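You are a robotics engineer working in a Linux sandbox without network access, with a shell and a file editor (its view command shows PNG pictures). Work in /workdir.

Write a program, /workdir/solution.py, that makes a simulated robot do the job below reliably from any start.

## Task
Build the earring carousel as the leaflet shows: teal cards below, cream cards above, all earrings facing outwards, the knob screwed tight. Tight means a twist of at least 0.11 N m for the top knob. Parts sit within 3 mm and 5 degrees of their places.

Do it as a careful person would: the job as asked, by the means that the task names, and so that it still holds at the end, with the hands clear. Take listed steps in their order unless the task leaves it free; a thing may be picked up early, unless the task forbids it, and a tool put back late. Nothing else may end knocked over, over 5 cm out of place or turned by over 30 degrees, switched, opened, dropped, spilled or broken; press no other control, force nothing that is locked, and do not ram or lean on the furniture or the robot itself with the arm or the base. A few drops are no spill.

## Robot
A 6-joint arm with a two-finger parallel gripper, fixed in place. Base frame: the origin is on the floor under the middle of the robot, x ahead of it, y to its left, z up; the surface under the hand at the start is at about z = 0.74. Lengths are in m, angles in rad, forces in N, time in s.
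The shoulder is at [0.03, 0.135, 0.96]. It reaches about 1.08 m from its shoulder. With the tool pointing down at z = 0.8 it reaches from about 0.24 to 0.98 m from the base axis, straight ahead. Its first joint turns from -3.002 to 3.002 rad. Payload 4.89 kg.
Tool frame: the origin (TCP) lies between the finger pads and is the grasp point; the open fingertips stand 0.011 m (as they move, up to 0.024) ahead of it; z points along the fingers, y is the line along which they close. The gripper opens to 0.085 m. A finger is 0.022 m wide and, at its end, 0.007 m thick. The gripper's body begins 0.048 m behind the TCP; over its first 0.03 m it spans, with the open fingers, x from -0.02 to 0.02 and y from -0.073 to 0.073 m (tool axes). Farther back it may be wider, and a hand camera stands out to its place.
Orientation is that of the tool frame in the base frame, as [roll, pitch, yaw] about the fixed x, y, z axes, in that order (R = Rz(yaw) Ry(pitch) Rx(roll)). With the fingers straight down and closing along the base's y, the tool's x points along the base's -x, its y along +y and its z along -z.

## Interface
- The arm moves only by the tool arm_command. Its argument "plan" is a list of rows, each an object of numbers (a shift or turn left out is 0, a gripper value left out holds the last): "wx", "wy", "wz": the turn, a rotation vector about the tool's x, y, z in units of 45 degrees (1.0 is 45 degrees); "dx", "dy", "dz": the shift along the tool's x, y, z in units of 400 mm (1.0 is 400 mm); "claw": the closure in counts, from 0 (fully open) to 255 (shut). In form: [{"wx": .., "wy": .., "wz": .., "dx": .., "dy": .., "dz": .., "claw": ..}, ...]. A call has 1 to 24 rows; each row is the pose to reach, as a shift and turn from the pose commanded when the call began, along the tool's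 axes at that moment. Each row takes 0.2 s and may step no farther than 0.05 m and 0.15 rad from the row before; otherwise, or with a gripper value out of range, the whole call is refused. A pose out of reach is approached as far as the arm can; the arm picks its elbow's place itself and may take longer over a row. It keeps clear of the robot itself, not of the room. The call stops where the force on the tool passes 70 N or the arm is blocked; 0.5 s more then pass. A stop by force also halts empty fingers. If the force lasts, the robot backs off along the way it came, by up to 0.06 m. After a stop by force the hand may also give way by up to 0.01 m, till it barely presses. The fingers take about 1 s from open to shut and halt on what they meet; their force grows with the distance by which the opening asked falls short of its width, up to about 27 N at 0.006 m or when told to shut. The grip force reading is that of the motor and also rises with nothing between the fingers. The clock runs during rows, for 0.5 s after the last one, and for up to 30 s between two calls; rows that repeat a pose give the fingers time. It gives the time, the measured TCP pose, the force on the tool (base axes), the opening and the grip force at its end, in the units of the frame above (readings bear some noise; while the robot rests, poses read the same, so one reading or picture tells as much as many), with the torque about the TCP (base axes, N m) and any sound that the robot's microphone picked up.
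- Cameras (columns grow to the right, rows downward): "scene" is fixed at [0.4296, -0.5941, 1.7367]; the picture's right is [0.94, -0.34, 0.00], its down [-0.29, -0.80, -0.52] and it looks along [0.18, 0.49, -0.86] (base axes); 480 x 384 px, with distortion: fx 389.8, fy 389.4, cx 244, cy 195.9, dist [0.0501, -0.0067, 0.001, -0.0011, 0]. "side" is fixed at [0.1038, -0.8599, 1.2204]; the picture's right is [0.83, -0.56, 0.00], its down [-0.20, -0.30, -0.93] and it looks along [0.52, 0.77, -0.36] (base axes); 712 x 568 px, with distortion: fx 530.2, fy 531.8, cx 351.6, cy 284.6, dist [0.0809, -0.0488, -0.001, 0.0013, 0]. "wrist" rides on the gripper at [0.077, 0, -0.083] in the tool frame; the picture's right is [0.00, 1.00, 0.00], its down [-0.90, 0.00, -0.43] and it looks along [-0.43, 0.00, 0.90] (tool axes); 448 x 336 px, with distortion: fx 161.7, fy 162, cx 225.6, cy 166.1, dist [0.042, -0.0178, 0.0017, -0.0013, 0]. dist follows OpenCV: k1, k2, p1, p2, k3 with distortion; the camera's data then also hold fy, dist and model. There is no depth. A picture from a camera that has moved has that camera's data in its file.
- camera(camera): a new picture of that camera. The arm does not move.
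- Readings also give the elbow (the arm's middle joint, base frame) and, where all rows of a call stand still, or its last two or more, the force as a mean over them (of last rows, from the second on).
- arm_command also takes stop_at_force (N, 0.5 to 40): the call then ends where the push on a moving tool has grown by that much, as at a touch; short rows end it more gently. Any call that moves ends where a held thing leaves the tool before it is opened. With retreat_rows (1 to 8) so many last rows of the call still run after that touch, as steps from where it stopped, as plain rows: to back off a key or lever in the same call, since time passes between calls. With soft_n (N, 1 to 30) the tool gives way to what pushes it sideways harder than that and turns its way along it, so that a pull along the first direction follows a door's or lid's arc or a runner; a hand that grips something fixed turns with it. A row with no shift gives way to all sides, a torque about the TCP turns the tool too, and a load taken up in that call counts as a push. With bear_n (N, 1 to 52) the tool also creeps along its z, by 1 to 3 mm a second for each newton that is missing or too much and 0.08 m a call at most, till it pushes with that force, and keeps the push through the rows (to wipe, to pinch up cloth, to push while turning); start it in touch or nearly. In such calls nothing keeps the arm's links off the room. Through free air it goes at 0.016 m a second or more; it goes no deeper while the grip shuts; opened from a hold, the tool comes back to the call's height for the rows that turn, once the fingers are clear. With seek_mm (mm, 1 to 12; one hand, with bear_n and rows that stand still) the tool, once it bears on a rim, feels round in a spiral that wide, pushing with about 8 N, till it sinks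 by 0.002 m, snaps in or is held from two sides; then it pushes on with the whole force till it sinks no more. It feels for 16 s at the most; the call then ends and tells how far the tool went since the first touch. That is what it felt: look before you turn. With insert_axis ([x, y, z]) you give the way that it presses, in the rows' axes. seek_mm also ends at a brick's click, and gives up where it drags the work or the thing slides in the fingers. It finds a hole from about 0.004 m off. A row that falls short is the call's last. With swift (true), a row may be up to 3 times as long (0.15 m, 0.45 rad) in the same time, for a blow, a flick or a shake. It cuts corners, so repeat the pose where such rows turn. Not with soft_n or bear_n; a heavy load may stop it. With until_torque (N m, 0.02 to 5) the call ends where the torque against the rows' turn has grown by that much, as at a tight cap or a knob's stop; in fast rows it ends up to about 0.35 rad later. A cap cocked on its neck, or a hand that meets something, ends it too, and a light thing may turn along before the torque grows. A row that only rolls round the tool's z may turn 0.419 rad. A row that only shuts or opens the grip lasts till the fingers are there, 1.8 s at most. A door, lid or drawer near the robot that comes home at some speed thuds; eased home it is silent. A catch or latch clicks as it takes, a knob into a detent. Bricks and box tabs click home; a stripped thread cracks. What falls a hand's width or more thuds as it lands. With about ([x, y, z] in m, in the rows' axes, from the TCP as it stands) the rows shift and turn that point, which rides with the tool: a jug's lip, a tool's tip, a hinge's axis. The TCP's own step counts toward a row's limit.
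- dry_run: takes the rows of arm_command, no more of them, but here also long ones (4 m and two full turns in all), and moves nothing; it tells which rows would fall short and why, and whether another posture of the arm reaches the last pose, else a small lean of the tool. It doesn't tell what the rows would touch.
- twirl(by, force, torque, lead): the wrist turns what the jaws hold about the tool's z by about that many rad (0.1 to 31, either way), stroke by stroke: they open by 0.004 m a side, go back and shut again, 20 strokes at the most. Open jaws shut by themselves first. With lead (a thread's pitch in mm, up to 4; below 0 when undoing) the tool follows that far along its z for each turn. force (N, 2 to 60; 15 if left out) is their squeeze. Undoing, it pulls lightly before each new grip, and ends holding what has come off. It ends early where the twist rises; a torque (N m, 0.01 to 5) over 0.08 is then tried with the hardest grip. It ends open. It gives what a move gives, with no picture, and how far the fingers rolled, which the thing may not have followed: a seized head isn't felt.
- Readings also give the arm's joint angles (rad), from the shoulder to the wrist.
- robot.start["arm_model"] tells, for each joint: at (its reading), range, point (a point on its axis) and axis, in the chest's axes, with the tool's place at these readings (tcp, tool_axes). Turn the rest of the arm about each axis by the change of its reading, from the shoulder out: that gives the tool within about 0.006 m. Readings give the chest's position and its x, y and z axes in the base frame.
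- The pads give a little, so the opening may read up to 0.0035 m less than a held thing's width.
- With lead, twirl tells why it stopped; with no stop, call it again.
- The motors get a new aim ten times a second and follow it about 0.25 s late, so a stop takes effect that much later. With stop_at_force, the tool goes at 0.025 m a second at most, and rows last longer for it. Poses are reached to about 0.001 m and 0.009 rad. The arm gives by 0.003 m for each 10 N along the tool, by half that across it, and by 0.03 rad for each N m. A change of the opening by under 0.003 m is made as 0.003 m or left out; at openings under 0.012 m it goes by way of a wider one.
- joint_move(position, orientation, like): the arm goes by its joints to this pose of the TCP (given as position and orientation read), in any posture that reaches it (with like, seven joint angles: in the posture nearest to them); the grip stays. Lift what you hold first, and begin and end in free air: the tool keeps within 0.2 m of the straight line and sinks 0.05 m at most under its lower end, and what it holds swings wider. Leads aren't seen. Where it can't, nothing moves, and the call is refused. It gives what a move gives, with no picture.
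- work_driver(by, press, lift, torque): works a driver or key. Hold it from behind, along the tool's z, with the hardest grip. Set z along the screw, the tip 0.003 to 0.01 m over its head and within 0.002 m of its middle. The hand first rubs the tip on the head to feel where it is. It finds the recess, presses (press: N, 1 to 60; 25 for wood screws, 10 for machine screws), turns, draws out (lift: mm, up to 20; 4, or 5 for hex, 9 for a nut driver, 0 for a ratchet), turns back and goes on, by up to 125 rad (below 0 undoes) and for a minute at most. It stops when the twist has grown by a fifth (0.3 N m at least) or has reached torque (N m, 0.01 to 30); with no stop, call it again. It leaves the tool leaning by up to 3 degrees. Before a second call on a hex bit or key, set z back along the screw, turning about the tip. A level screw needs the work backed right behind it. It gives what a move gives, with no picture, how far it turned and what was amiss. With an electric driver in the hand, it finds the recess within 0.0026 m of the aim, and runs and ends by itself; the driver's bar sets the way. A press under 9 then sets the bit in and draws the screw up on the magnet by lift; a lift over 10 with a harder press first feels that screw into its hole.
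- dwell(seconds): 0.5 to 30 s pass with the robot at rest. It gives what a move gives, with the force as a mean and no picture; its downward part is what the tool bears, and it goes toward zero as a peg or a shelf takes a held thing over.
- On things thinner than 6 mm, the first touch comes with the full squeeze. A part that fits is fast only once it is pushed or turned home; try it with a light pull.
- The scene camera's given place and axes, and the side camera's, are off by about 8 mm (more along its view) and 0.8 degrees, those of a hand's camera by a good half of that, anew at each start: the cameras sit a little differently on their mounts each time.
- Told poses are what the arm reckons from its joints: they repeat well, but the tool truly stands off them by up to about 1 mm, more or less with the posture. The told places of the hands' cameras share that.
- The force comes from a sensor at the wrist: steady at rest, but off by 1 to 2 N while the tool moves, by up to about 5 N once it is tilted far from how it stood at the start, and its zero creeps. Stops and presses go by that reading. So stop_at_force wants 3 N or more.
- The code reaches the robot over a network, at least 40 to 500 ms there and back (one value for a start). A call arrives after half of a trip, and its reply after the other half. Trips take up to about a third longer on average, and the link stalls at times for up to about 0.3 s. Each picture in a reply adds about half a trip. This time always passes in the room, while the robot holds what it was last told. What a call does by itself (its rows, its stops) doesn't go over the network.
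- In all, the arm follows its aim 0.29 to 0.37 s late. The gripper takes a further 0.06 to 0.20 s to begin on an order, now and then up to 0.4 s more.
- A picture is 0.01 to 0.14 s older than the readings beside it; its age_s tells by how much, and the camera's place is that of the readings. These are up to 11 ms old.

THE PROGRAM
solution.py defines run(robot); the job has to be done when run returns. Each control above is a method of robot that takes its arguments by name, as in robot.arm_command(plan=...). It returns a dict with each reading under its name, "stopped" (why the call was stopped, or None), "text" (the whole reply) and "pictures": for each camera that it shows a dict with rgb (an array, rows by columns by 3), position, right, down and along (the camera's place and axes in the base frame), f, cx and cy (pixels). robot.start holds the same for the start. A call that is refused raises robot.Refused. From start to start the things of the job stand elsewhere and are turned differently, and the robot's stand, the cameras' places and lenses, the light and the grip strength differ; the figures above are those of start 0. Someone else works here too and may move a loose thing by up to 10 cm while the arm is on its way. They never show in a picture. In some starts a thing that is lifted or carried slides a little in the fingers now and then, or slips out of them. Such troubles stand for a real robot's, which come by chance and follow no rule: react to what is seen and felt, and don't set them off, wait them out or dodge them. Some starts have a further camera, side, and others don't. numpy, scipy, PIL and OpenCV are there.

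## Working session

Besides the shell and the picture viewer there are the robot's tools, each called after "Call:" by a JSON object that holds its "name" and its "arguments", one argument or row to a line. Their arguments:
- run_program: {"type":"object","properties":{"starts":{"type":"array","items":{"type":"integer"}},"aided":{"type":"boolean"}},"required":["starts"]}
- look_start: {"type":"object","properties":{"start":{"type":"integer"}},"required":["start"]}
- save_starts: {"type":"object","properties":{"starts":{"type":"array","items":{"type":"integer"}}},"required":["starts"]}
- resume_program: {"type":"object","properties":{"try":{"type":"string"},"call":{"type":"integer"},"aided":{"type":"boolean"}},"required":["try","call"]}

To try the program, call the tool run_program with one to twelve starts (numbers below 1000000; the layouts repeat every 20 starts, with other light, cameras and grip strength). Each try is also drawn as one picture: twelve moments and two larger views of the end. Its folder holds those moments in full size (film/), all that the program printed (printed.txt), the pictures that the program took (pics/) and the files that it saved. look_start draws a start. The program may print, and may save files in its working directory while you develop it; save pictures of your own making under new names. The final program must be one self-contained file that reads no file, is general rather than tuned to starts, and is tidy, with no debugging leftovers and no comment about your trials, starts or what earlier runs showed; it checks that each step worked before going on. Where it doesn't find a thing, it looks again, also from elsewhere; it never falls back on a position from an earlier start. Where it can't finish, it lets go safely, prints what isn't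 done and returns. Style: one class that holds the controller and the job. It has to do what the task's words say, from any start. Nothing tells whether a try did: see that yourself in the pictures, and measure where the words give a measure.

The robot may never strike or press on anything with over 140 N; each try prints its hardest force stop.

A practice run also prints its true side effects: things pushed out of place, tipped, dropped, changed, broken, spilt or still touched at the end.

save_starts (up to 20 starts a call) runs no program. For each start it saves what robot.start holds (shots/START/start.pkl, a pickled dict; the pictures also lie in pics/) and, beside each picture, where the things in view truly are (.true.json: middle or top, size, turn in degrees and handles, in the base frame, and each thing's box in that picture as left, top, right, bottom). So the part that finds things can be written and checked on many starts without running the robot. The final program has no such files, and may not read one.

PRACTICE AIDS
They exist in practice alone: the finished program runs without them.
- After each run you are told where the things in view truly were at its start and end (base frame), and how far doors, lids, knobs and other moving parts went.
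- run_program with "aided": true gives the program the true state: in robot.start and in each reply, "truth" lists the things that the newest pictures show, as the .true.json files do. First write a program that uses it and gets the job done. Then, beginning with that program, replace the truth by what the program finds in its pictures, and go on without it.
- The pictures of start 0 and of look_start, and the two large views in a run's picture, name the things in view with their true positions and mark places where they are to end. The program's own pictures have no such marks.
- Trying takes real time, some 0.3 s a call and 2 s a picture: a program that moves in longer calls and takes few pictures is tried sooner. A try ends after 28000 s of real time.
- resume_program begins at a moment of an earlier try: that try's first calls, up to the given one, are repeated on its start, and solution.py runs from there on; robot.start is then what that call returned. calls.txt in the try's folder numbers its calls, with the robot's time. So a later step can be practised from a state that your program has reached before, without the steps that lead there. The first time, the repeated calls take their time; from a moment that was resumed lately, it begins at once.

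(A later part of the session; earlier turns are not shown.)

```bash
cd /workdir && sed -n 420,545p src/e_job.py; cat dev_wrap.py; cat ls.sh lr.sh lg.sh
```

```text
        """Threads a part onto the rod and lowers it all the way. The tiers' pockets are set parallel."""
        self.find_lost()
        thing, foot = self.named(name), self.named("foot")
        yaws = YAWS
        if name == "small tier":
            yaws = heading(self.named("large tier").pose) - heading(foot.pose) + QUARTER * np.arange(4)
        seats = [shift(z=SEAT_HEIGHT[name]) @ turn(z=yaw) for yaw in yaws]
        off = min((step_between(foot.pose @ seat, thing.pose) for seat in seats), key=lambda step: abs(step[5]))
        if thing.base is foot and abs(off[2]) < 2 * MM and (name != "small tier" or abs(off[5]) < 2 * DEG):
            thing.pose = foot.pose @ shift(z=SEAT_HEIGHT[name]) @ turn(z=heading(thing.pose) - heading(foot.pose))
        else:
            seat = self.fetch(thing, foot, seats, lambda tilt: 0.5 * abs(tilt - 5 * DEG))
            goal = self.enter(foot, seat, foot.model.height - SEAT_HEIGHT[name], STUD_LENGTH + 4 * MM, ROUND_OFFSETS, 8)
            for _ in range(3):
                self.glide(self.holding_at(goal, -1 * MM), 10 * MM, stop_at_force=10)
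                if self.held_height(goal) < 2.5 * MM:
                    break
            self.let_go(foot.pose @ seat, foot)
        self.check_seated(thing)

    def screw_knob(self):
        """Sets the knob on the stud and turns it tight."""
        def straight(tilt):
            return np.inf if tilt else 0.0

        self.find_lost()
        knob, foot = self.named("knob"), self.named("foot")
        seats = [shift(z=SEAT_HEIGHT["knob"]) @ turn(z=yaw) for yaw in YAWS]
        if knob.base is foot and leaning(knob.pose) < 3 * DEG:
            self.grasp(knob, self.choose_grip(knob, [knob.pose], straight)[1])
        else:
            self.enter(foot, self.fetch(knob, foot, seats, straight), foot.model.height - SEAT_HEIGHT["knob"], 4 * MM,
                       ROUND_OFFSETS, 4)
        self.held, knob.pose, knob.base = None, foot.pose @ seats[0], foot
        stops = 0
        for _ in range(8):
            self.reading = self.robot.twirl(by=25, force=15, torque=TIGHT, lead=1.0)
            self.aim, self.opening = self.tool(), self.reading["width"]
            stops += "torque asked" in (self.reading["stopped"] or "")
            if stops == 2:
                break
        else:
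            knob.lost = True
            raise RuntimeError("the knob does not get tight")
        self.rise(HOVER)
        self.check_seated(knob)

    def read_card(self, card):
        """Looks at the front of a card in a slot. Returns whether it stands on its feet rather than on its head."""
        sides = []
        for card.pose in card.pose, card.pose @ turn(z=np.pi):
            face = self.face(card, self.check_seated(card))
            sides.append((pattern(face), card.pose, face))
            if pattern(face) > PRINTED:
                break
        _, card.pose, face = max(sides, key=lambda side: side[0])
        if correlation(face[::-1, ::-1], card.face) > max(correlation(face, card.face) + 0.1, 0.3):
            return False
        card.face = face if card.base.name == "rack" else card.face
        return True

    def hang_card(self, colour, tier_name):
        """Moves one card of a colour into a free pocket of a tier, earrings outwards."""
        def hanging():
            return card.base is tier and card.pose[:2, 0] @ (card.pose - tier.pose)[:2, 3] > 0

        self.find_lost()
        tier = self.named(tier_name)
        cards = [thing for thing in self.things if thing.name == f"{colour} card" and not thing.done]
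        if not cards:
            raise RuntimeError(f"no {colour} card is left")
        card = max(cards, key=lambda card: (card.base is None or card.base.name != "rack", np.hypot(*card.pose[:2, 3])))
        for _ in range(4):
            if card.base and not self.read_card(card):
                self.pick(card, self.choose_grip(card, [card.pose], abs, 30 * MM)[1])
                self.lay_flat()
            elif hanging():
                card.done = True
                return
            self.slot_in(tier, self.fetch(card, tier, self.free_seats(tier, card), lambda tilt: abs(tilt - 30 * DEG) / 2))
        raise RuntimeError(f"the {colour} card does not hang right")

    def review(self, colour, tier_name):
        """Looks over a tier's cards once more, and hangs again any that has come out."""
        for card in self.things:
            if card.name == f"{colour} card":
                if card.done:
                    self.check_seated(card)
                else:
                    self.hang_card(colour, tier_name)

    def build(self):
        teal, cream = ("teal", "large tier"), ("cream", "small tier")
        steps = [("finding the parts", self.survey),
                 ("the ring", partial(self.stack, "ring")),
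                 ("the large tier", partial(self.stack, "large tier")),
                 *[(f"teal card {k + 1}", partial(self.hang_card, *teal)) for k in range(4)],
                 ("the spacer", partial(self.stack, "spacer")),
                 ("the check of the teal cards", partial(self.review, *teal)),
                 ("the small tier", partial(self.stack, "small tier")),
                 ("the knob", self.screw_knob),
                 *[(f"cream card {k + 1}", partial(self.hang_card, *cream)) for k in range(4)],
                 ("the check of the cream cards", partial(self.review, *cream))]
        while steps and self.persist(*steps[0]):
            steps.pop(0)
        self.persist("clearing the hand", self.recover)
        print("Not done: " + ", ".join(name for name, _ in steps) if steps else "The carousel is built.")

    def persist(self, name, step):
        """Tries a step until it has worked, recovering from each setback. Returns whether it has."""
        for attempt in range(ATTEMPTS):
            try:
                if attempt:
                    self.recover()
                step()
                return True
            except (RuntimeError, self.robot.Refused) as trouble:
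                print(f"Setback at {name}: {trouble}.")
        return False


def run(robot):
    CarouselBuilder(robot).build()


# ---- development wrapper
import pickle, time, traceback, builtins
TN={'foot':'carousel foot','ring':'bearing ring','spacer':'spacer tube','knob':'top knob','rack':'card rack','teal card':'earring card','cream card':'earring card','other card':'earring card'}
np.set_printoptions(precision=1,suppress=True,linewidth=200)
class Dev(CarouselBuilder):
    def __init__(s,robot):
        s.st=None; s.skip=0; s.rng=np.random.default_rng(int(abs(robot.start['position'][0])*1e4)+EXP.get('seed',0)); s.cut=None; s.dropped={}
        if EXP.get('states'):
            s.st=st=min(EXP['states'],key=lambda e:np.linalg.norm(np.subtract(e['at'],robot.start['position'])))
            super().__init__(SimpleNamespace(start={**st['start'],**{k:v for k,v in robot.start.items() if k not in('pictures','arm_model','chest position')}}))
            s.things=[make(n,p,b) for n,p,b in st['things']]
            for k,t in enumerate(s.things):
                t.base=None if t.base is None else s.things[t.base]; t.face=np.full((24,32,3),np.nan)
                t.done=bool(t.base) and 'tier' in t.base.name
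                if "extra" in st: t.lost,t.done,t.face=st["extra"][k]; t.face=None if t.face is None else t.face.reshape(24,32,3)
            s.held=None if st['held'] is None else s.things[st['held']]; s.in_hand=st['in_hand']; s.mount=st['mount']; s.table=st['table']
            if st['resume']: s.aim=st['aim']; s.opening=st['opening']
            s.maps=st['maps']; s.free_table,s.clutter_gap,s.clutter_top=s.maps; s.map_edge([]); s.edge=st.get("edge",s.edge); s.skip=st['skip']
            v=pinhole(st['start']['pictures']['wrist']); v.usable=v.valid; s.last_view=v
        else: super().__init__(robot)
        s.views=[]; s.f=open('log.txt','w'); s.truth=robot.start.get('truth',[]); s.calls=[]; s.states=[]
        class P:
            Refused=robot.Refused; start=robot.start
            def __getattr__(p,n):
                def call(**k):
                    if s.n>EXP.get('limit',700): raise SystemExit('call limit')
                    if n=='arm_command' and s.cut is not None:
                        cut,s.cut=s.cut,None; plan=k['plan']; j=int(cut*len(plan)); plan=(plan+plan[-1:]*2)[:min(j+3,24)]
                        plan=[dict(r,claw=round(255*(1-(s.held.model.width+0.012)/0.085))) if i>=j else r for i,r in enumerate(plan)]
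                        s.log('   INJECT',s.held.name,'row',j,'of',len(k['plan'])); robot.arm_command(plan=plan); s.n+=1
                        r=dict(robot.arm_command(plan=[dict(claw=255)]*3)); r['stopped']='stopped in row 0: the held thing left the tool'
                    else: r=getattr(robot,n)(**k)
                    s.truth=r.get('truth',s.truth)
                    if n=='camera': s.pic={a:b for a,b in r['pictures'][k['camera']].items()}
                    else:
                        s.calls.append((n,{a:b for a,b in k.items() if a!='plan'},{a:b for a,b in r.items() if a not in('text','pictures','arm_model')}))
                        if n=='arm_command' and (r['stopped'] or r.get('sound')): s.log('   STOP',list(k.values())[1:],str(r['stopped'])[11:52],r['position'],r['ft_force'],r['width'],r.get('sound',''))
                        if n not in('arm_command','twirl','dry_run'): s.log('  ',n,{a:b for a,b in k.items() if a!='plan'},{a:(b[:60] if a=='stopped' and b and n=='arm_command' else b) for a,b in r.items() if a not in('text','pictures','arm_model','truth','chest axes','chest position','elbow','joint angles','clock','orientation',"joints allow a turn about the tool's z of")})
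                    s.n+=1
                    if n=='twirl': s.log('   TEXT',r['stopped'],r['fingers rolled'],r.get('sound',''),[(a['name'][:5],a['centre'],a['yaw'],a.get('tilt')) for a in s.truth if a['name'] in('top knob','small tier','large tier','carousel foot')])
                    if n not in('camera','dry_run') and 'truth' in r: s.watch(r)
                    return r
                return call
        s.n=0; s.was=None; s.robot=P()
    def log(s,*a): builtins.print(f"[{s.n} {s.reading['clock']:.0f}s]",*a,file=s.f,flush=True)
    def err(s,t,pose=None):
        pose=t.pose if pose is None else pose
        c=apply(pose,[0,0,t.model.height/2]); m=[a for a in s.truth if a['name']==TN.get(t.name,t.name)]
        if not m: return ''
        a=min(m,key=lambda a:np.linalg.norm(np.array(a['centre'])-c))
        return f"err {(c-a['centre'])*1e3} yaw {wrap(heading(pose)-a['yaw']*DEG,QUARTER)/DEG if 'tier' in t.name or 'card' in t.name else 0:.1f} tilt {a.get('tilt')}"
    def watch(s,r):
        T=shift(*r['position'])@turn(*Rotation.from_euler('xyz',r['orientation']).as_rotvec())
        if s.held:
            t=s.held; m=[a for a in s.truth if a['name']==TN.get(t.name,t.name)]
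            if m:
                c=apply(T@s.in_hand,[0,0,t.model.height/2]); a=min(m,key=lambda a:np.linalg.norm(np.array(a['centre'])-c))
                d=np.r_[apply(inverse(T),a['centre'])*1e3,a.get('tilt',0)]
                if s.was is None: s.was=d; s.t0=r['clock']
                elif np.abs(d-s.was)[:3].max()>1.6 or abs(d-s.was)[3]>2.5:
                    s.log('   SLIDE',t.name,'world',T[:3,:3]@(d-s.was)[:3],'tilt',s.was[3],'->',d[3],'at',a['centre'],'after',round(r['clock']-s.t0,1),'w',r['width']); s.was=d
        else: s.was=None
    def state(s): return dict(things=[(t.name,t.pose,next((k for k,o in enumerate(s.things) if o is t.base),None)) for t in s.things],held=next((k for k,o in enumerate(s.things) if o is s.held),None),in_hand=s.in_hand,mount=s.mount,table=s.table,gains=s.gains,extra=[(t.lost,t.done,t.face) for t in s.things],step=getattr(s,'step',0),edge=s.edge,aim=s.aim,opening=s.opening,n=s.n)
    def snap(s):
        v=super().snap(); v.k=len(s.views); L=[t.name for t in s.things if t.lost]; L and L!=getattr(s,'L0',0) and s.log('  LOST',L,'v',v.k); s.L0=L; s.views.append(dict(pic=s.pic,tool=v.tool,width=s.reading['width'],truth=s.truth,tag=traceback.extract_stack()[-2].name,**s.state())); return v
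    def fit(s,group,views,spread,reaches,pivot=None):
        r=super().fit(group,views,spread,reaches,pivot); s.lastfit=r; s.pivot=group[0].pose if pivot is None else pivot; return r
    def fitstr(s): return f"{s.lastfit[1]:.0f}/{s.lastfit[2]:.0f} move {step_between(s.pivot,s.lastfit[0]@s.pivot)*[1e3,1e3,1e3,57.3,57.3,57.3]}"
    def measure(s,thing,views,*a,**k):
        r=super().measure(thing,views,*a,**k); s.log('  measure',thing.name,'v',[v.k for v in views],r,s.fitstr(),s.err(thing)); return r
    def check_hold(s,view):
        h=s.in_hand; b=s.fit([s.held],[view],np.zeros(6),(2,))[1]; r=super().check_hold(view); s.log('  hold','CHANGED' if not np.allclose(h,s.in_hand) else 'kept',b,s.held.name,'v',view.k,s.fitstr(),s.err(s.held)); return r
    def rise(s,*a,**k):
        if s.held and s.was is None: s.watch(s.reading)
        return super().rise(*a,**k)
    def check_seated(s,thing):
        r=super().check_seated(thing); s.log('  seated',thing.name,s.fitstr(),s.err(thing)); return r
    def spot(s,thing,views):
        r=super().spot(thing,views); s.log('  spot',thing.name,round(r[0],2),s.err(thing,r[1])); return r
    def calibrate(s,views):
        r=super().calibrate(views); s.log('  calib',round(r,2),step_between(CAMERA_MOUNT,s.mount)*1e3,round(s.table,4)); return r
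    def survey(s):
        super().survey(); s.log('found',[t.name[0] for t in s.things if 'card' in t.name]); s.maps=(s.free_table,s.clutter_gap.astype(np.float32),s.clutter_top.astype(np.float32))
        for t in s.things[:8]: s.log('   ',t.name,s.err(t))
    def pick(s,thing,grip):
        P=thing.pose@grip; s.log('PICK',thing.name,'tilt',round(np.degrees(np.arcsin(-P[2,0]))),'gyaw',round(np.degrees(heading(grip@DOWN)),1),'roll',round(s.links(P).roll,1),'span',round(s.links(P).span,2),'gaps',s.gaps(P,thing.model.width+SPARE,s.obstacles(thing))*1e3)
        r=super().pick(thing,grip); s.log('  picked w',s.reading['width'],s.err(thing,s.tool()@s.in_hand)); return r
    def enter(s,carrier,seat,*a,**k):
        goal=carrier.pose@seat; P=s.holding_at(goal); s.log('  ENTER roll',round(s.links(P).roll,1),'gaps',s.gaps(P,s.opening_for(s.held,True),s.obstacles(s.held))*1e3,'held',s.err(s.held,s.tool()@s.in_hand))
        r=super().enter(carrier,seat,*a,**k); s.log('  entered',step_between(carrier.pose@seat,r)[:2]*1e3,'h',round(s.held_height(r)*1e3,1),'F',s.reading['ft_force']); return r
    def persist(s,name,step):
        s.step=getattr(s,'step',-1)+1
        if s.step<s.skip or s.step>=s.skip+EXP.get('steps',99) or s.step not in EXP.get('only',range(99)): return True
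        s.log('STEP',s.step,name); r=super().persist(name,step)
        if not r and EXP.get('go on') and s.step:
            for t in s.things:
                if t.lost or 'card' in t.name and not t.base: t.lost=False; t.done=True
            return True
        return r
    def hover_over(s,carrier,seat,height):
        p=EXP.get('drops',{}).get('card' if 'card' in s.held.name else s.held.name,0)
        if not s.dropped.get(s.step) and s.rng.random()<p: s.cut=s.rng.uniform(*EXP.get('when',(0,1)))
        s.dropped[s.step]=True
        return super().hover_over(carrier,seat,height)
    def pstr(s,t): return f"at {(middle(t)-[0,0,s.table])*1e3} lean {leaning(t.pose)/DEG:.0f} x_up {t.pose[2,0]:.2f} top {np.arctan2(*t.pose[1::-1,2])/DEG:.0f} base {t.base and t.base.name} {s.err(t)}"
    def search(s,thing,views):
        t=time.process_time(); r=super().search(thing,views); s.log('  search',thing.name,[v.k for v in views],round(r,2),s.pstr(thing),'cpu',round(time.process_time()-t,1)); return r
    def locate(s,thing):
        super().locate(thing); s.log('  LOCATED',thing.name,s.pstr(thing))
    def read_card(s,card):
        r=super().read_card(card); s.log('  read',r,'pattern',round(pattern(card.face),2)); return r
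    def drag(s,card,poses,holds):
        r=super().drag(card,poses,holds); s.log('  DRAG',r,len(poses),s.pstr(card)); return r
    def poke(s,card):
        b=s.pstr(card); r=super().poke(card); s.log('  POKE',r,r and (round(heading(s.poked[-1])/DEG),(s.poked[-1][:3,3]-[0,0,s.table])*1e3),'from',b[:60]); return r
    def rehearse(s,path):
        s.log('  rehearse',path[-1][:3,3]*1e3); super().rehearse(path)
    def let_go(s,pose,base):
        s.log('  let go at',round(s.held_height(pose)*1e3,1),'F',s.reading['ft_force']); super().let_go(pose,base)
def run(robot):
    B=Dev(robot); t=time.time()
    globals()['print']=lambda *a:(B.log('PRINT',*a),builtins.print(*a))
    try: exec(EXP.get('code','B.build()'),{**globals(),'B':B})
    except BaseException: B.log(traceback.format_exc()); builtins.print(traceback.format_exc()[-300:])
    B.log('real',round(time.time()-t),'cpu',round(time.process_time()),'pics',len(B.views))
    pickle.dump(dict(views=B.views,calls=B.calls,maps=getattr(B,'maps',None),end=B.state()),open('log.pkl','wb'))
# usage: ls.sh run  - story of a run
sed 's/  */ /g' runs/$1/log.txt | grep -E "${2:-STEP|INJECT|PRINT|LOCATED|PICK|let go|DRAG|POKE|LOST|Error|real}" | cut -c1-${3:-135}
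# usage: lr.sh runprefix [n]  - condensed log
for d in runs/$1*; do echo "== $d"; sed 's/  */ /g' $d/log.txt | grep -v -e ' search ' -e 'STOP \[[35]\]' -e 'SLIDE.*tilt.*[0-9][0-9]\.0' | head -${2:-45} | cut -c1-${3:-150}; done
# usage: lg.sh run pattern n
sed 's/  */ /g' runs/$1/log.txt | awk -v p="$2" -v n="$3" '$0~p&&!f{f=1} f&&c++<n' | cut -c1-${4:-190}
```

```bash
cd /workdir && cat src/d_see.py
```

```text
    # -------------------------------------------------------------------------------------------- seeing

    def snap(self):
        """A picture from the hand's camera. Things in whose place it shows bare table are marked as lost."""
        view = pinhole(self.robot.camera(camera="wrist")["pictures"]["wrist"])
        view.tool = self.tool()
        view.hand = hand_shape(round(np.clip(self.reading["width"], 0, FULL_OPENING) / MM))
        view.usable = view.valid & ~ndimage.binary_dilation(cover(view, view.hand, inverse(self.mount)), iterations=10)
        view.rgb *= self.gains
        view.table = bare_table(view.rgb, view.usable)
        if self.held:
            self.held.pose = view.tool @ self.in_hand
        for thing in self.things:
            if thing.base is None and thing is not self.held and apart(view.tool, thing.pose, 3) < 0.4 and not thing.lost:
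                pixels = self.surface(view, thing)
                # Glare on brass can look like the table.
                most = 0.7 if thing.model.solids[0].material == "brass" else 0.25
                thing.lost = len(pixels) > 30 and pick_pixels(view.table, pixels).mean() > most
        self.last_view = view
        return view

    def camera(self, view):
        return view.tool @ self.mount

    def in_the_way(self, view, thing):
        """The hand and the other things that may overlap a thing in a view, with their poses in the camera's frame."""
        into = inverse(self.camera(view))

        def cone(other):
            centre = apply(into @ other.pose, other.model.centre)
            return unit(centre), np.arcsin(min(other.model.extent / np.linalg.norm(centre), 1))

        axis, spread = cone(thing)
        return [(view.hand, inverse(self.mount))] + [
            (other.model, into @ other.pose) for other in self.things
            if other is not thing and not other.lost
            and np.arccos(min(cone(other)[0] @ axis, 1)) < cone(other)[1] + spread]

    def fit(self, group, views, spread, reaches, pivot=None):
        """Finds the motion of a rigid group of things that suits the views best, without making it.

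        spread gives the plausible shift and turn along the pivot's axes. Returns the motion, and the numbers of
        edge points that confirm it and that should have.
        """
        if pivot is None:
            pivot = group[0].pose if leaning(group[0].pose) < 10 * DEG else shift(*middle(group[0]))
        free = np.flatnonzero(spread)

        def motion(values):
            return pivot @ nudge(np.eye(6)[:, free] @ values) @ inverse(pivot)

        def placer(into, pose):
            return lambda values: into @ motion(values) @ pose

        sights = [(view, thing.model, placer(inverse(self.camera(view)), thing.pose), self.in_the_way(view, thing))
                  for view in views for thing in group]
        values, confirmed, expected = align(sights, np.asarray(spread)[free], reaches)
        return motion(values), confirmed, expected

    def surface(self, view, thing):
        return visible_surface(view, thing.model, inverse(self.camera(view)) @ thing.pose, self.in_the_way(view, thing))

    def colours(self, thing, views):
        """The colours that the views show where a thing is thought to be."""
        pixels = [(view, self.surface(view, thing)) for view in views]
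        return np.vstack([np.zeros((0, 3))] + [colours_at(view, p[None])[0] for view, p in pixels if len(p)])

    def showing(self, view, thing):
        """How many edge points of a thing a view shows."""
        pose = inverse(self.camera(view)) @ thing.pose
        return sum(len(edge[0]) for edge in visible_edges(view, thing.model, pose, self.in_the_way(view, thing)))

    def riders(self, thing):
        """A thing and all that stands in or on it."""
        return [thing] + [rider for other in self.things if other.base is thing for rider in self.riders(other)]

    def bearer(self, thing):
        """What stands on the table under a thing; the thing itself if it is loose."""
        return self.bearer(thing.base) if thing.base else thing

    def displace(self, thing, motion):
        for rider in self.riders(thing):
            rider.pose = motion @ rider.pose

    def measure(self, thing, views, spread=LOOSE, least=0.55):
        """Corrects a thing's pose from views. Returns whether they show it about where it was thought to be."""
        group = [thing] + [rider for rider in self.riders(thing)[1:] if "card" not in rider.name]
        motion, confirmed, expected = self.fit(group, views, spread, (6, 3, 2, 2))
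        if confirmed < least * expected + 6:
            return False
        self.displace(thing, motion)
        return True

    def look_at(self, things, distance=0.22, shun=()):
        """Takes a picture from a clear pose that shows these things well, turned away from the views to shun."""
        focus = np.mean([apply(thing.pose, thing.model.solids[0].centre) for thing in things], axis=0)
        obstacles = self.obstacles(self.held)
        options = []
        for yaw, tilt, scale in product(np.arange(0, 360, 30) * DEG, np.array([-20, 0, 25]) * DEG, (1, 1.3, 1.7)):
            camera = hand_at([0, 0, 0], yaw, tilt) @ self.mount @ turn(x=10 * DEG)
            pose = hand_at(focus - scale * distance * camera[:3, 2] - camera[:3, 3], yaw, tilt)
            if any(unit(focus - self.camera(view)[:3, 3]) @ camera[:3, 2] > 0.9 for view in shun):
                continue
            if self.can_reach(pose) and self.gaps(pose, FULL_OPENING, obstacles, loaded=True).min() > 0.9 * ROOM:
                view = SimpleNamespace(**{**vars(self.last_view), "tool": pose, "hand": hand_shape(85)})
                fronts = [unit(self.camera(view)[:3, 3] - focus) @ thing.pose[:3, 0]
                          for thing in things if "card" in thing.name and thing.base]
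                worth = sum(np.log(self.showing(view, thing) + 1) for thing in things) / len(things)
                options.append((self.detour(pose) - worth - min(fronts, default=0), pose))
        if not options:
            raise RuntimeError(f"there is no clear view of the {things[0].name}")
        self.travel(min(options, key=lambda option: option[0])[1], None if self.held else FULL_OPENING)
        return self.snap()

    # -------------------------------------------------------------------------------------------- finding the things

    def map_table(self, views, height=0.0, masks=None):
        """For each cell at a height over the table: in how many views it lies before bare table, and in any at all."""
        bare, seen = np.zeros(MAP_SIZE), np.zeros(MAP_SIZE)
        for view, mask in zip(views, masks or [view.table for view in views]):
            camera = self.camera(view)
            near = np.linalg.norm(MAP_POINTS - camera[:2, 3], axis=-1) < 1.3 * (camera[2, 3] - self.table - height)
            bare += near & onto_map(view, camera, mask, self.table + height)
            seen += near & onto_map(view, camera, view.usable, self.table + height)
        return bare, seen

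    def sweep(self, offset=0.0):
        """Pictures from high above. Places that have turned out not to be over the table are left out."""
        stations = [hand_at([r * np.cos(b), r * np.sin(b), self.table + TALLEST + 0.07], b)
                    for r, step in ((0.46, 36), (0.8, 22)) for b in (np.arange(-4, 4) + offset) * step * DEG]
        stations = [self.within_reach(pose) for pose in stations if abs(heading(pose @ DOWN)) < 85 * DEG]
        views = []
        while stations:
            pose = stations.pop(np.argmin([self.detour(station) for station in stations]))
            bare, seen = self.map_table(views)
            below = np.linalg.norm(MAP_POINTS - pose[:2, 3], axis=-1) < 0.12
            if np.mean(((bare > 0) | (seen == 0))[below]) > 0.3:
                self.travel(pose, None if self.held else FULL_OPENING)
                views.append(self.snap())
        return views

    def spot(self, thing, views):
        """The likeliest place on the table for a thing, as (score, pose). A laden foot is known by its large tier."""
        poses = [(rider, rider.pose) for rider in self.riders(thing)]
        shown = next((rider for rider, _ in poses if rider.name == "large tier"), thing)
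        base = shown.model.solids[0]
        bare, seen = self.map_table(views, apply(inverse(thing.pose) @ shown.pose, base.centre)[2])
        taken = np.where(seen > 0, 1 - bare / np.maximum(seen, 1), 1) ** 2
        yaws = np.arange(0, np.pi, 4 * DEG) if thing.name == "rack" else [heading(thing.pose)]
        rest = [other for other in self.things if other.base is None and other is not thing and other is not self.held]

        def rate():
            near = sorted(views, key=lambda view: -len(self.surface(view, shown)) / apart(view.tool, shown.pose, 3))[:4]
            self.displace(thing, self.fit([shown], near, LOOSE * [1, 1, 0, 0, 0, len(yaws) > 1], (4,))[0])
            colour = likeness(self.colours(shown, near), base.material)
            if colour < 0.2:
                return 0.0, thing.pose
            if "tier" in shown.name:
                self.scan_yaw(shown, near[:2])
            motion, confirmed, expected = self.fit([shown], near, LOOSE, (3, 2, 2))
            return colour * confirmed / (expected + 10), motion @ thing.pose

        found = [(0.0, thing.pose)]
        for point, yaw in footprint_peaks(taken, shown.model, yaws, 6):
            self.displace(thing, shift(*point, self.table) @ turn(z=yaw) @ inverse(thing.pose))
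            if not any(overlap(thing, other) for other in rest):
                found.append(rate())
            for rider, pose in poses:
                rider.pose = pose
        return max(found, key=lambda entry: entry[0])

    def scan_yaw(self, tier, views):
        """Turns a tier's model to where its slots meet those in the views."""
        centre, trials = tier.pose, []
        for angle in np.arange(-45, 45, 6) * DEG:
            tier.pose = centre @ turn(z=angle)
            trials.append((sum(self.fit([tier], [view], LOOSE / 3, (2, 2))[1] for view in views), angle))
        tier.pose = centre
        self.displace(tier, centre @ turn(z=max(trials)[1]) @ inverse(centre))

    def discover(self, names, views, least):
        """Adds the named things to the known ones, the plainest first. Adds views until all are found."""
        wanted = [make(name, np.eye(4)) for name in names]
        offsets = [0.5, 0.25]
        while wanted:
            spots = [self.spot(thing, views) for thing in wanted]
            best = np.argmax([score for score, _ in spots])
            if spots[best][0] > least:
                wanted[best].pose = spots[best][1]
                self.things.append(wanted.pop(best))
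            elif offsets:
                views += self.sweep(offsets.pop(0))
            else:
                raise RuntimeError(f"the {wanted[0].name} is nowhere to be seen")

    def calibrate(self, views):
        """Finds the camera's true place on the hand, and the table's height, from many views of the known things."""
        def stand(k, values):
            x, y, yaw = values[7 + 3 * k:10 + 3 * k]
            return shift(x, y, values[6]) @ self.things[k].pose @ turn(z=yaw)

        def placer(view, k):
            return lambda values: inverse(self.camera(view) @ nudge(values[:6])) @ stand(k, values)

        sights = [(view, thing.model, placer(view, k), self.in_the_way(view, thing))
                  for view in views for k, thing in enumerate(self.things) if apart(view.tool, thing.pose) < 0.45]
        spread = [5 * MM] * 3 + [0.6 * DEG] * 3 + [1 * MM] + [10 * MM, 10 * MM, 5 * DEG] * len(self.things)
        values, confirmed, expected = align(sights, spread, (5, 3, 2, 2))
        for k, thing in enumerate(self.things):
            thing.pose = stand(k, values)
        self.mount = self.mount @ nudge(values[:6])
        self.table += values[6]
        return confirmed / (expected + 1)

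    def map_clutter(self, views):
        """Maps all else that stands on the table, as columns that reach as high as the views can't rule out."""
        bare, seen = self.map_table(views)
        regions = ndimage.label(bare > 0)[0]
        self.free_table = regions == 1 + np.bincount(regions.ravel())[1:].argmax()
        points = MAP_POINTS[self.free_table]
        rim = cv2.convexHull(np.stack(cells_of(np.vstack([points, 1.1 * points]))[::-1], axis=-1).astype(np.int32))
        known = np.zeros(MAP_SIZE, bool)
        for thing in self.things:
            known[cells_of(apply(thing.pose, thing.model.skin))] = True
        unknown = (cv2.fillConvexPoly(np.zeros(MAP_SIZE, np.uint8), rim, 1) > 0) & (seen > 0) & (bare == 0)
        standing = unknown = ndimage.binary_opening(unknown & (ndimage.distance_transform_edt(~known) > 5), iterations=2)
        top = np.zeros(MAP_SIZE)
        for height in np.arange(0.02, TALLEST, 0.02):
            top[standing] = self.table + height
            standing = standing & (self.map_table(views, height)[0] == 0)
        self.clutter_top = ndimage.maximum_filter(top, 2 * int((ROOM + LINK_RADIUS / 2) / CELL) + 1)
        self.clutter_gap = -depth_within(unknown)
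        self.map_edge(views)

    def map_edge(self, views):
        """Finds the table's edge that faces the robot: its middle, with x pointing off the table, and its length."""
        corners = cv2.boxPoints(cv2.minAreaRect(MAP_POINTS[self.free_table].astype(np.float32))).astype(float)
        middles = (corners + np.roll(corners, 1, axis=0)) / 2
        outward = unit(middles - corners.mean(axis=0))
        side = np.argmin(outward @ corners.mean(axis=0))
        self.edge = shift(*middles[side], self.table) @ turn(z=np.arctan2(*outward[side, ::-1]))
        self.edge_length = np.linalg.norm(corners[side] - corners[side - 1])
        above = [view for view in views if (inverse(self.edge) @ self.camera(view))[0, 3] < 0]
        motion = self.fit([make("table edge", self.edge)], above, [6 * MM, 0, 0, 0, 0, 1 * DEG], (6, 3, 2))[0]
        self.edge = motion @ self.edge

    def read_rack(self, rack):
        """Adds the cards that stand in a rack, and tells their colours from a look at their faces."""
        if rack.pose[:2, 0] @ rack.pose[:2, 3] > 0:
            rack.pose = rack.pose @ turn(z=np.pi)
        cards = [make("teal card", rack.pose @ seat, rack) for seat in rack.model.seats]
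        self.things += cards
        views = []
        while cards and len(views) < 3:
            views.append(self.look_at(cards, 0.26, views))
            self.measure(rack, views)
            for card in cards:
                colours = self.colours(card, views)
                score, colour = max((likeness(colours, colour), colour) for colour in ("teal", "cream"))
                card.name = f"{colour} card" if score > 0.3 and len(colours) > 40 else "other card"
                card.model = SHAPES[card.name] if len(colours) > 40 else card.model
                card.face = self.face(card, views[-1])
            cards = [card for card in cards if len(self.colours(card, views)) <= 40]

    def survey(self):
        """Finds all the parts and whatever else is on the table, and calibrates the camera on the way."""
        self.things = []
        views = self.sweep()
        self.discover(["foot", "large tier", "small tier"], views, 0.15)
        self.calibrate(views)
        self.discover(["rack", "rack"], views, 0.5)
        self.map_clutter(views)
        close = []
        for _ in range(3):
            close.append(self.look_at([self.named("large tier")], 0.26, close))
        for tier in self.named("large tier"), self.named("small tier"):
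            self.scan_yaw(tier, sorted(views + close, key=lambda view: -self.showing(view, tier))[:2])
        if self.calibrate(views + close) < 0.7:
            raise RuntimeError("the pictures do not agree with each other")
        self.discover(["ring", "spacer", "knob"], views, 0.3)
        self.map_clutter(views)
        for rack in [thing for thing in self.things if thing.name == "rack"]:
            self.read_rack(rack)

    def named(self, name):
        return next(thing for thing in self.things if thing.name == name)

    def find_again(self, thing):
        """Finds a rack or the foot when it is not where it was: first nearby, then all over the table."""
        views, before = [], thing.pose
        for attempt in range(4):
            if attempt < 2:
                views += [self.look_at([thing], 0.36, views)]
            else:
                views += self.sweep(attempt / 4)
            score, pose = self.spot(thing, views)
            if score > 0.35:
                angle = wrap(heading(pose) - heading(before), np.pi) if thing.name == "rack" else 0.0
                self.displace(thing, shift(*(pose - before)[:3, 3]) @ before @ turn(z=angle) @ inverse(before))
                thing.lost = False
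                for tier in [rider for rider in self.riders(thing) if "tier" in rider.name]:
                    views.append(self.look_at([tier], 0.24))
                    self.scan_yaw(tier, views[-1:])
                self.measure(thing, views[-2:], least=0.4)
                return
        raise RuntimeError(f"the {thing.name} is nowhere to be seen")

    def weigh_pixels(self, view, thing):
        """Notes in a view how much each pixel speaks for or against a lost thing, and what may hide it there."""
        view.camera = self.camera(view)
        lines = sight_lines(view) @ view.camera[:3, :3].T

        def cells_at(height):
            return cells_of(view.camera[:3, 3] + lines * (height - view.camera[2, 3]) / np.minimum(lines[..., 2:], -1e-3))

        foreign = depth_within(self.table_top())[cells_at(self.table)] < 4 * MM
        for height in np.arange(self.table + 0.04, view.camera[2, 3], 0.04):
            foreign |= ((self.clutter_gap < 0) & (self.clutter_top > height))[cells_at(height)]
        rival = np.maximum(view.table, 0.85 * foreign)
        view.depth = np.full(view.valid.shape, np.inf)
        for other in self.things:
            if not other.lost and other is not self.held:
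                depth = depth_image(view, other.model, inverse(view.camera) @ other.pose)
                material = other.model.solids[0].material
                alike = resemblance(view.rgb, material) if material else 0.8
                rival = np.maximum(rival, alike * ndimage.binary_dilation(np.isfinite(depth), iterations=2))
                view.depth = np.minimum(view.depth, depth)
        view.evidence = (resemblance(view.rgb, thing.model.solids[0].material) - rival) * view.usable
        view.evidence[[0, -1]] = view.evidence[:, [0, -1]] = 0

    def free_seats(self, carrier, but=None):
        """The empty slots of a rack or tier."""
        cards = [rider for rider in self.riders(carrier)[1:] if rider is not but]
        return [seat for seat in carrier.model.seats if all(apart(card.pose, carrier.pose @ seat) > 20 * MM for card in cards)]

    def guesses(self, thing, views):
        """Poses that suit the views, as (pose, freedom, base): at rest on the table, in a slot, on the rod, anyhow."""
        model, random, foot = thing.model, np.random.default_rng(0), self.named("foot")
        eyes = np.vstack([np.tile(view.camera[:3, 3], (np.sum(view.evidence > 0.4), 1)) for view in views])
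        lines = np.vstack([sight_lines(view)[view.evidence > 0.4] @ view.camera[:3, :3].T for view in views])
        if len(lines) < 10:
            return

        def seeds(heights):
            chosen = random.integers(len(lines), size=len(heights))
            return eyes[chosen] + lines[chosen] * ((heights - eyes[chosen, 2]) / np.minimum(lines[chosen, 2], -0.1))[:, None]

        def breed(turns, centres, freedom):
            return best_silhouette(views, model, turns, centres, freedom, self.table), np.array(freedom)

        yaws = Rotation.from_rotvec(random.uniform(0, 2 * np.pi, (3000, 1)) * [0, 0, 1])
        for tip in [-QUARTER] if "card" in thing.name else [0] if "tier" in thing.name else [0, QUARTER]:
            height = apply(resting(model, turn(y=tip), [0, 0, self.table]), model.centre)[2]
            yield *breed(yaws * Rotation.from_rotvec([0, tip, 0]), seeds(np.full(3000, height)), [1, 1, 0, 0, 0, 1]), None
        yield *breed(Rotation.random(12000, 0), seeds(self.table + 0.22 * random.random(12000) ** 3), [1] * 6), None
        if "card" in thing.name:
            for carrier in self.things:
                for seat in self.free_seats(carrier, thing) if hasattr(carrier.model, "seats") else []:
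                    yield carrier.pose @ seat, np.zeros(6), carrier
        else:
            heights = random.uniform(SEAT_HEIGHT[thing.name], foot.model.height, (3000, 1)) * [0, 0, 1]
            yield *breed(yaws, foot.pose[:3, 3] + model.centre + heights, [0, 0, 1, 0, 0, 1]), foot

    def search(self, thing, views):
        """Moves a lost thing's model to where it explains the views best. Returns how well its edges are confirmed."""
        def worth(pose):
            turns, centres = Rotation.from_matrix(pose[None, :3, :3]), apply(pose, [thing.model.centre])
            return np.ravel(silhouette_worth(views, thing.model, turns, centres, self.table))

        best = 0.0, 0.0, thing.pose, None
        for pose, freedom, base in list(self.guesses(thing, views)):
            if worth(pose)[0] < max(0.2 * worth(pose)[1], 1e-4) or np.linalg.norm(pose[:3, 3] - self.shoulder) > 1.1:
                continue
            thing.pose = pose
            near = sorted(views, key=lambda view: -self.showing(view, thing))[:3]
            if "tier" in thing.name:
                self.scan_yaw(thing, near[:2])
            spread = np.where(freedom, [3 * MM] * 3 + [5 * DEG] * 3, [0.5 * MM] * 2 + [0, 0, 0, 0.5 * DEG])
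            motion, confirmed, expected = self.fit([thing], near, spread, (4, 3, 2, 2), shift(*middle(thing)))
            share = confirmed / (expected + 5)
            merit = worth(motion @ thing.pose)[0] * (0.3 + share) * (0.85 if freedom.all() else 1)
            if merit > best[0]:
                best = merit, share, motion @ thing.pose, base
        thing.pose, thing.base = best[2:]
        return best[1]

    def locate(self, thing):
        """Finds a loose part, however it has come to lie: first near where it was, then all over the table."""
        before, views, share = thing.pose, [], 0.0
        below = resting(thing.model, np.eye(4), [*middle(thing)[:2], self.table])
        for attempt in range(12):
            if share < 0.2:
                share, thing.pose, thing.base = 0.0, below, None
            if attempt in (4, 8) and share < 0.4:
                new = self.sweep(attempt / 16)
            else:
                new = [self.look_at([thing], (0.19 if share else 0.27) + thing.model.radius, views[-2:])]
            for view in new:
                self.weigh_pixels(view, thing)
            views += new
            aimed, share = middle(thing), self.search(thing, views)
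            steady = attempt and len(new) == 1 and np.linalg.norm(middle(thing) - aimed) < 40 * MM
            if steady and share > 0.72 - 0.045 * attempt:
                thing.lost = False
                self.orient(thing, views[-2:], before)
                return
        thing.pose, thing.base = below, None
        raise RuntimeError(f"the {thing.name} is nowhere to be seen")

    def face(self, card, view):
        """The front of a card as a view shows it: log colours against its ground colour, nan where it is not seen."""
        pose = inverse(self.camera(view)) @ card.pose
        eye = inverse(pose)[:3, 3]
        points = np.array(list(product([1], np.arange(-23, 24, 2), np.arange(3, 66, 2)))) * MM
        pixels = project(view, apply(pose, points))
        seen = pick_pixels(view.valid, pixels) & unhidden(points, eye, pose, self.in_the_way(view, card), 2 * MM)
        if seen.sum() < 100 or unit(eye - card.model.centre)[0] < 0.25:
            return np.full((24, 32, 3), np.nan)
        colours = np.log(np.maximum(colours_at(view, pixels[None])[0], 0) + 10)
        return np.where(seen[:, None], colours - np.median(colours[seen], axis=0), np.nan).reshape(24, 32, 3)

    def orient(self, thing, views, before):
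        """Settles which end of a part is its top and which side of a card its front, where the outline can't tell."""
        if "tier" in thing.name:
            return
        poses, merits = [thing.pose @ half for half in turned_over(thing.model)], []
        for thing.pose in poses:
            if "card" in thing.name:
                faces = [face for face in (self.face(thing, view) for view in views) if np.isfinite(face).any()]
                merit = max((correlation(face, thing.face) - 0.35 for face in faces), default=0.0)
                merits.append(merit - 0.02 * np.linalg.norm(step_between(before, thing.pose)[3:]))
            else:
                merits.append(0.01 * thing.pose[2, 2] + (thing.name == "knob") * self.hole_shows(thing, views))
        thing.pose = poses[np.argmax(merits)]

    def hole_shows(self, knob, views):
        """Above zero if the views show the knob's hole where it should be, or no hole on its top."""
        total = 0.0
        for view, (height, sign) in product(views, [(0.0, -1), (knob.model.height, 1)]):
            pose = inverse(self.camera(view)) @ knob.pose @ shift(z=height)
            if sign * unit(inverse(pose)[:3, 3])[2] > 0.25:
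                rings = [cylinder(radius, 0, 0) for radius in (1, 8)]
                inner, outer = (np.median(colours_at(view, project(view, apply(pose, ring))[None])) for ring in rings)
                total += sign * (inner / outer - 0.75)
        return total

    def find_lost(self):
        for thing in sorted(self.things, key=lambda thing: -thing.model.extent):
            if thing.lost:
                self.find_again(thing) if thing.name in ("foot", "rack") else self.locate(thing)
```

Call:
{"name": "resume_program", "arguments": {
  "try": "034_start16",
  "call": 52,
  "aided": true
}}

```text
start 16: the program ran to its end; ended at 345 s after 83 calls; force stops 0; side effects: none; picture: runs/036_start16/film.png
truly, at the start (base frame, m): carousel foot middle [0.697, -0.054, 0.842], turned 61.0 degrees; bearing ring middle [0.724, 0.434, 0.745], turned 31.0 degrees; spacer tube middle [0.808, 0.45, 0.767], turned 115.0 degrees; large tier middle [0.637, 0.192, 0.76], turned -122.0 degrees; earring card middle [0.874, 0.348, 0.782], turned -81.0 degrees; earring card middle [0.906, 0.146, 0.782], turned -81.0 degrees; earring card middle [0.847, -0.217, 0.782], turned -87.0 degrees; earring card middle [0.851, -0.285, 0.782], turned -87.0 degrees; small tier middle [0.726, -0.253, 0.775], turned 166.0 degrees; earring card middle [0.885, 0.28, 0.782], turned -81.0 degrees; earring card middle [0.917, 0.079, 0.782], turned -81.0 degrees; earring card middle [0.844, -0.149, 0.782], turned -87.0 degrees; earring card middle [0.858, -0.421, 0.782], turned -87.0 degrees; top knob middle [0.66, -0.383, 0.749], turned -50.0 degrees; earring card middle [0.895, 0.213, 0.782], turned -81.0 degrees; card rack middle [0.897, 0.214, 0.751], turned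 -81.0 degrees
truly, at the end (base frame, m): carousel foot middle [0.697, -0.054, 0.842], turned 61.0 degrees; bearing ring middle [0.697, -0.054, 0.761], turned 23.0 degrees; spacer tube middle [0.808, 0.45, 0.767], turned 115.0 degrees; large tier middle [0.696, -0.054, 0.786], turned -112.0 degrees; earring card middle [0.674, -0.11, 0.806], turned -22.0 degrees; earring card middle [0.906, 0.146, 0.782], turned -81.0 degrees; earring card middle [0.847, -0.217, 0.782], turned -87.0 degrees; earring card middle [0.851, -0.285, 0.782], turned -87.0 degrees; small tier middle [0.726, -0.253, 0.775], turned 166.0 degrees; earring card middle [0.885, 0.28, 0.782], turned -81.0 degrees; earring card middle [0.917, 0.079, 0.782], turned -81.0 degrees; earring card middle [0.844, -0.149, 0.782], turned -87.0 degrees; earring card middle [0.858, -0.421, 0.782], turned -87.0 degrees; top knob middle [0.66, -0.383, 0.749], turned -50.0 degrees; card rack middle [0.853, -0.285, 0.751], turned -87.0 degrees; earring card middle [0.855, -0.353, 0.782], turned -87.0 degrees
The carousel is built.
```

Call:
{"name": "resume_program", "arguments": {
  "try": "034_start3",
  "call": 69,
  "aided": true
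}}

```text
start 3: the program ran to its end; ended at 497 s after 133 calls; force stops 0; side effects: none; picture: runs/037_start3/film.png
truly, at the start (base frame, m): carousel foot middle [0.628, -0.001, 0.842], turned -95.0 degrees; bearing ring middle [0.637, 0.35, 0.745], turned 12.0 degrees; spacer tube middle [0.492, 0.218, 0.767], turned 173.0 degrees; large tier middle [0.62, 0.18, 0.76], turned -84.0 degrees; earring card middle [0.758, 0.251, 0.782], turned -85.0 degrees; earring card middle [0.777, 0.048, 0.782], turned -85.0 degrees; earring card middle [0.693, -0.202, 0.782], turned -80.0 degrees; earring card middle [0.704, -0.269, 0.782], turned -80.0 degrees; small tier middle [0.485, -0.2, 0.775], turned 87.0 degrees; earring card middle [0.765, 0.184, 0.782], turned -85.0 degrees; earring card middle [0.783, -0.019, 0.782], turned -85.0 degrees; earring card middle [0.681, -0.135, 0.782], turned -80.0 degrees; earring card middle [0.727, -0.403, 0.782], turned -80.0 degrees; top knob middle [0.539, -0.379, 0.749], turned -95.0 degrees; card rack middle [0.706, -0.269, 0.751], turned -80.0 degrees; earring card middle [0.716, -0.336, 0.782], turned -80.0 degrees
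truly, at the end (base frame, m): carousel foot middle [0.628, -0.001, 0.842], turned -95.0 degrees; bearing ring middle [0.627, 0.0, 0.761], turned 8.0 degrees; spacer tube middle [0.492, 0.218, 0.767], turned 173.0 degrees; large tier middle [0.628, -0.001, 0.786], turned -91.0 degrees; earring card middle [0.567, 0.0, 0.806], turned -91.0 degrees; earring card middle [0.688, -0.001, 0.806], turned 89.0 degrees; earring card middle [0.693, -0.202, 0.782], turned -80.0 degrees; earring card middle [0.704, -0.269, 0.782], turned -80.0 degrees; small tier middle [0.485, -0.2, 0.775], turned 87.0 degrees; earring card middle [0.765, 0.184, 0.782], turned -85.0 degrees; earring card middle [0.783, -0.019, 0.782], turned -85.0 degrees; earring card middle [0.681, -0.135, 0.782], turned -80.0 degrees; earring card middle [0.727, -0.403, 0.782], turned -80.0 degrees; top knob middle [0.539, -0.379, 0.749], turned -95.0 degrees; earring card middle [0.771, 0.116, 0.782], turned -85.0 degrees; card rack middle [0.773, 0.116, 0.751], turned -85.0 degrees
Setback at teal card 2: the arm can't get there.
Setback at teal card 2: the arm can't get there.
The carousel is built.
```

```bash
cd /workdir; sh ls.sh 036_start16 "STEP|INJECT|PRINT|LOCATED|PICK|let go|DRAG|POKE|LOST|Error|real|rehearse|read" 170; echo; sh ls.sh 037_start3 "STEP|INJECT|PRINT|LOCATED|PICK|let go|DRAG|POKE|LOST|Error|real|rehearse|read" 170
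```

```text
[0 114s] STEP 3 teal card 1
[2 116s] LOST ['teal card'] v 0
[4 121s] LOCATED teal card at [628.6 -8. 28. ] lean 36 x_up 0.59 top -23 base None err [ 0.6 -0. -1.3] yaw -0.4 tilt 36
[9 138s] POKE True (-158, array([656.2, 12. , 46. ])) from at [628.6 -8. 28. ] lean 36 x_up 0.59 top -23 base None e
[13 144s] LOCATED teal card at [616.4 -14.9 25.3] lean 44 x_up 0.69 top -23 base None err [ 0.4 0.1 -1.1] yaw 0.4 tilt 45
[18 160s] POKE True (-135, array([629.3, 9.4, 21.1])) from at [616.4 -14.9 25.3] lean 44 x_up 0.69 top -23 base None e
[22 167s] LOCATED teal card at [584.8 -32.3 1. ] lean 90 x_up 1.00 top -28 base None err [-0.2 0.7 -1.3] yaw -22.7 tilt 90
[29 206s] DRAG True 72 at [ 439.6 -268.9 1. ] lean 90 x_up 1.00 top -28 base None err [-6.4 -3.9 -1.3] yaw -21.7 tilt 90
[37 228s] DRAG True 32 at [ 385.6 -371.1 1. ] lean 90 x_up 1.00 top -29 base None err [-4.4 -2.1 -1.3] yaw -22.8 tilt 90
[47 267s] DRAG True 92 at [ 382.3 -378.6 1. ] lean 90 x_up 1.00 top 180 base None err [ 3.3 2.4 -1.3] yaw 37.9 tilt 90
[51 272s] LOST ['teal card'] v 9
[53 277s] LOCATED teal card at [ 379.6 -381.3 1. ] lean 90 x_up 1.00 top -151 base None err [ 0.6 -0.3 -1.3] yaw -21.2 tilt 90
[58 293s] DRAG True 21 at [ 368.1 -371.4 1. ] lean 90 x_up 1.00 top 180 base None err [-0.9 1.6 -1.3] yaw -24.2 tilt 90
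[65 306s] DRAG True 11 at [ 330.6 -371. 1. ] lean 90 x_up 1.00 top -177 base None err [-1.4 -0. -1.3] yaw -21.4 tilt 90
[67 309s] PICK teal card tilt 0 gyaw 90.0 roll 1.6 span 0.58 gaps [20. 20. 20. 20. 20. 8.3 20. ]
[67 309s] rehearse [ 248.6 -385.3 740.7]
[79 337s] let go at 0.8 F [5.1, -2.1, -1.5]
[83 345s] read True pattern 0.59
[83 345s] PRINT The carousel is built.
[83 345s] real 242 cpu 52 pics 15

[0 149s] STEP 4 teal card 2
[2 152s] LOST ['teal card'] v 0
[4 156s] LOCATED teal card at [748.1 31.7 13.6] lean 84 x_up -0.92 top 81 base None err [0.1 0.7 2. ] yaw 15.9 tilt 84
[9 171s] POKE True (-90, array([748.1, 67.1, 13.9])) from at [748.1 31.7 13.6] lean 84 x_up -0.92 top 81 base None e
[13 178s] LOCATED teal card at [742.7 13.9 7.7] lean 86 x_up -0.97 top 82 base None err [-0.3 0.9 1. ] yaw 14.9 tilt 87
[18 192s] POKE True (-90, array([734.7, 50.4, 0. ])) from at [742.7 13.9 7.7] lean 86 x_up -0.97 top 82 base None e
[22 200s] LOCATED teal card at [745.1 -24.2 7.5] lean 89 x_up -0.98 top 95 base None err [ 0.1 -0.2 0.9] yaw 3.1 tilt 90
[27 214s] POKE True (-90, array([737.1, 9.6, 0. ])) from at [745.1 -24.2 7.5] lean 89 x_up -0.98 top 95 base None e
[31 221s] LOCATED teal card at [757.6 -98.1 1. ] lean 90 x_up -1.00 top 114 base None err [ 0.6 0.9 -0.6] yaw -3.9 tilt 90
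[38 260s] DRAG True 72 at [ 812. -370.6 1. ] lean 90 x_up -1.00 top 114 base None err [ 1. -1.6 -0.6] yaw -3.9 tilt 90
[47 299s] DRAG True 72 at [ 651.3 -516. 1. ] lean 90 x_up -1.00 top 114 base None err [ 0.3 -0. -0.6] yaw -3.4 tilt 90
[56 328s] DRAG True 72 at [ 370.2 -509.9 1. ] lean 90 x_up -1.00 top 113 base None err [-0.8 0.1 -0.6] yaw -4.6 tilt 90
[63 346s] DRAG True 24 at [ 288.7 -478.9 1. ] lean 90 x_up -1.00 top 113 base None err [-0.3 2.1 -0.6] yaw -3.6 tilt 90
[71 370s] DRAG True 44 at [ 279.2 -490.5 1. ] lean 90 x_up -1.00 top -180 base None err [ 0.2 1.5 -0.6] yaw -4.1 tilt 90
[78 383s] DRAG True 14 at [ 233.7 -479. 1. ] lean 90 x_up -1.00 top 180 base None err [ 0.7 2. -0.6] yaw -4.2 tilt 90
[80 385s] PICK teal card tilt 0 gyaw -90.0 roll 1.6 span 0.64 gaps [20. 20. 20. 20. 20. 9.8 20. ]
[80 385s] rehearse [ 148.2 -488.1 741.4]
[81 385s] PRINT Setback at teal card 2: the arm can't get there.
[89 408s] DRAG True 35 at [ 288.8 -578.9 1. ] lean 90 x_up -1.00 top 180 base None err [ 0.8 0.1 -0.6] yaw -4.3 tilt 90
[96 423s] DRAG True 15 at [ 233.8 -579. 1. ] lean 90 x_up -1.00 top -180 base None err [-0.2 -1. -0.6] yaw -4.1 tilt 90
[98 425s] PICK teal card tilt 0 gyaw -90.0 roll 1.6 span 0.74 gaps [20. 20. 20. 20. 20. 8.3 20. ]
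[98 425s] rehearse [ 149.7 -585.6 741.4]
[99 425s] PRINT Setback at teal card 2: the arm can't get there.
[101 428s] PICK teal card tilt 0 gyaw 90.0 roll -1.6 span 0.59 gaps [20. 20. 20. 20. 20. 8.3 20. ]
[101 428s] rehearse [ 151.1 -577.7 741.4]
[114 459s] let go at 1.1 F [0.0, -0.2, 1.1]
[116 462s] PICK teal card tilt 40 gyaw 90.0 roll 2.0 span 0.7 gaps [20. 20. 20. 20. 20. 20. 20.]
[128 485s] let go at 0.7 F [0.8, -0.4, 3.0]
[133 497s] read True pattern 0.55
[133 497s] PRINT The carousel is built.
[133 497s] real 437 cpu 68 pics 20
```

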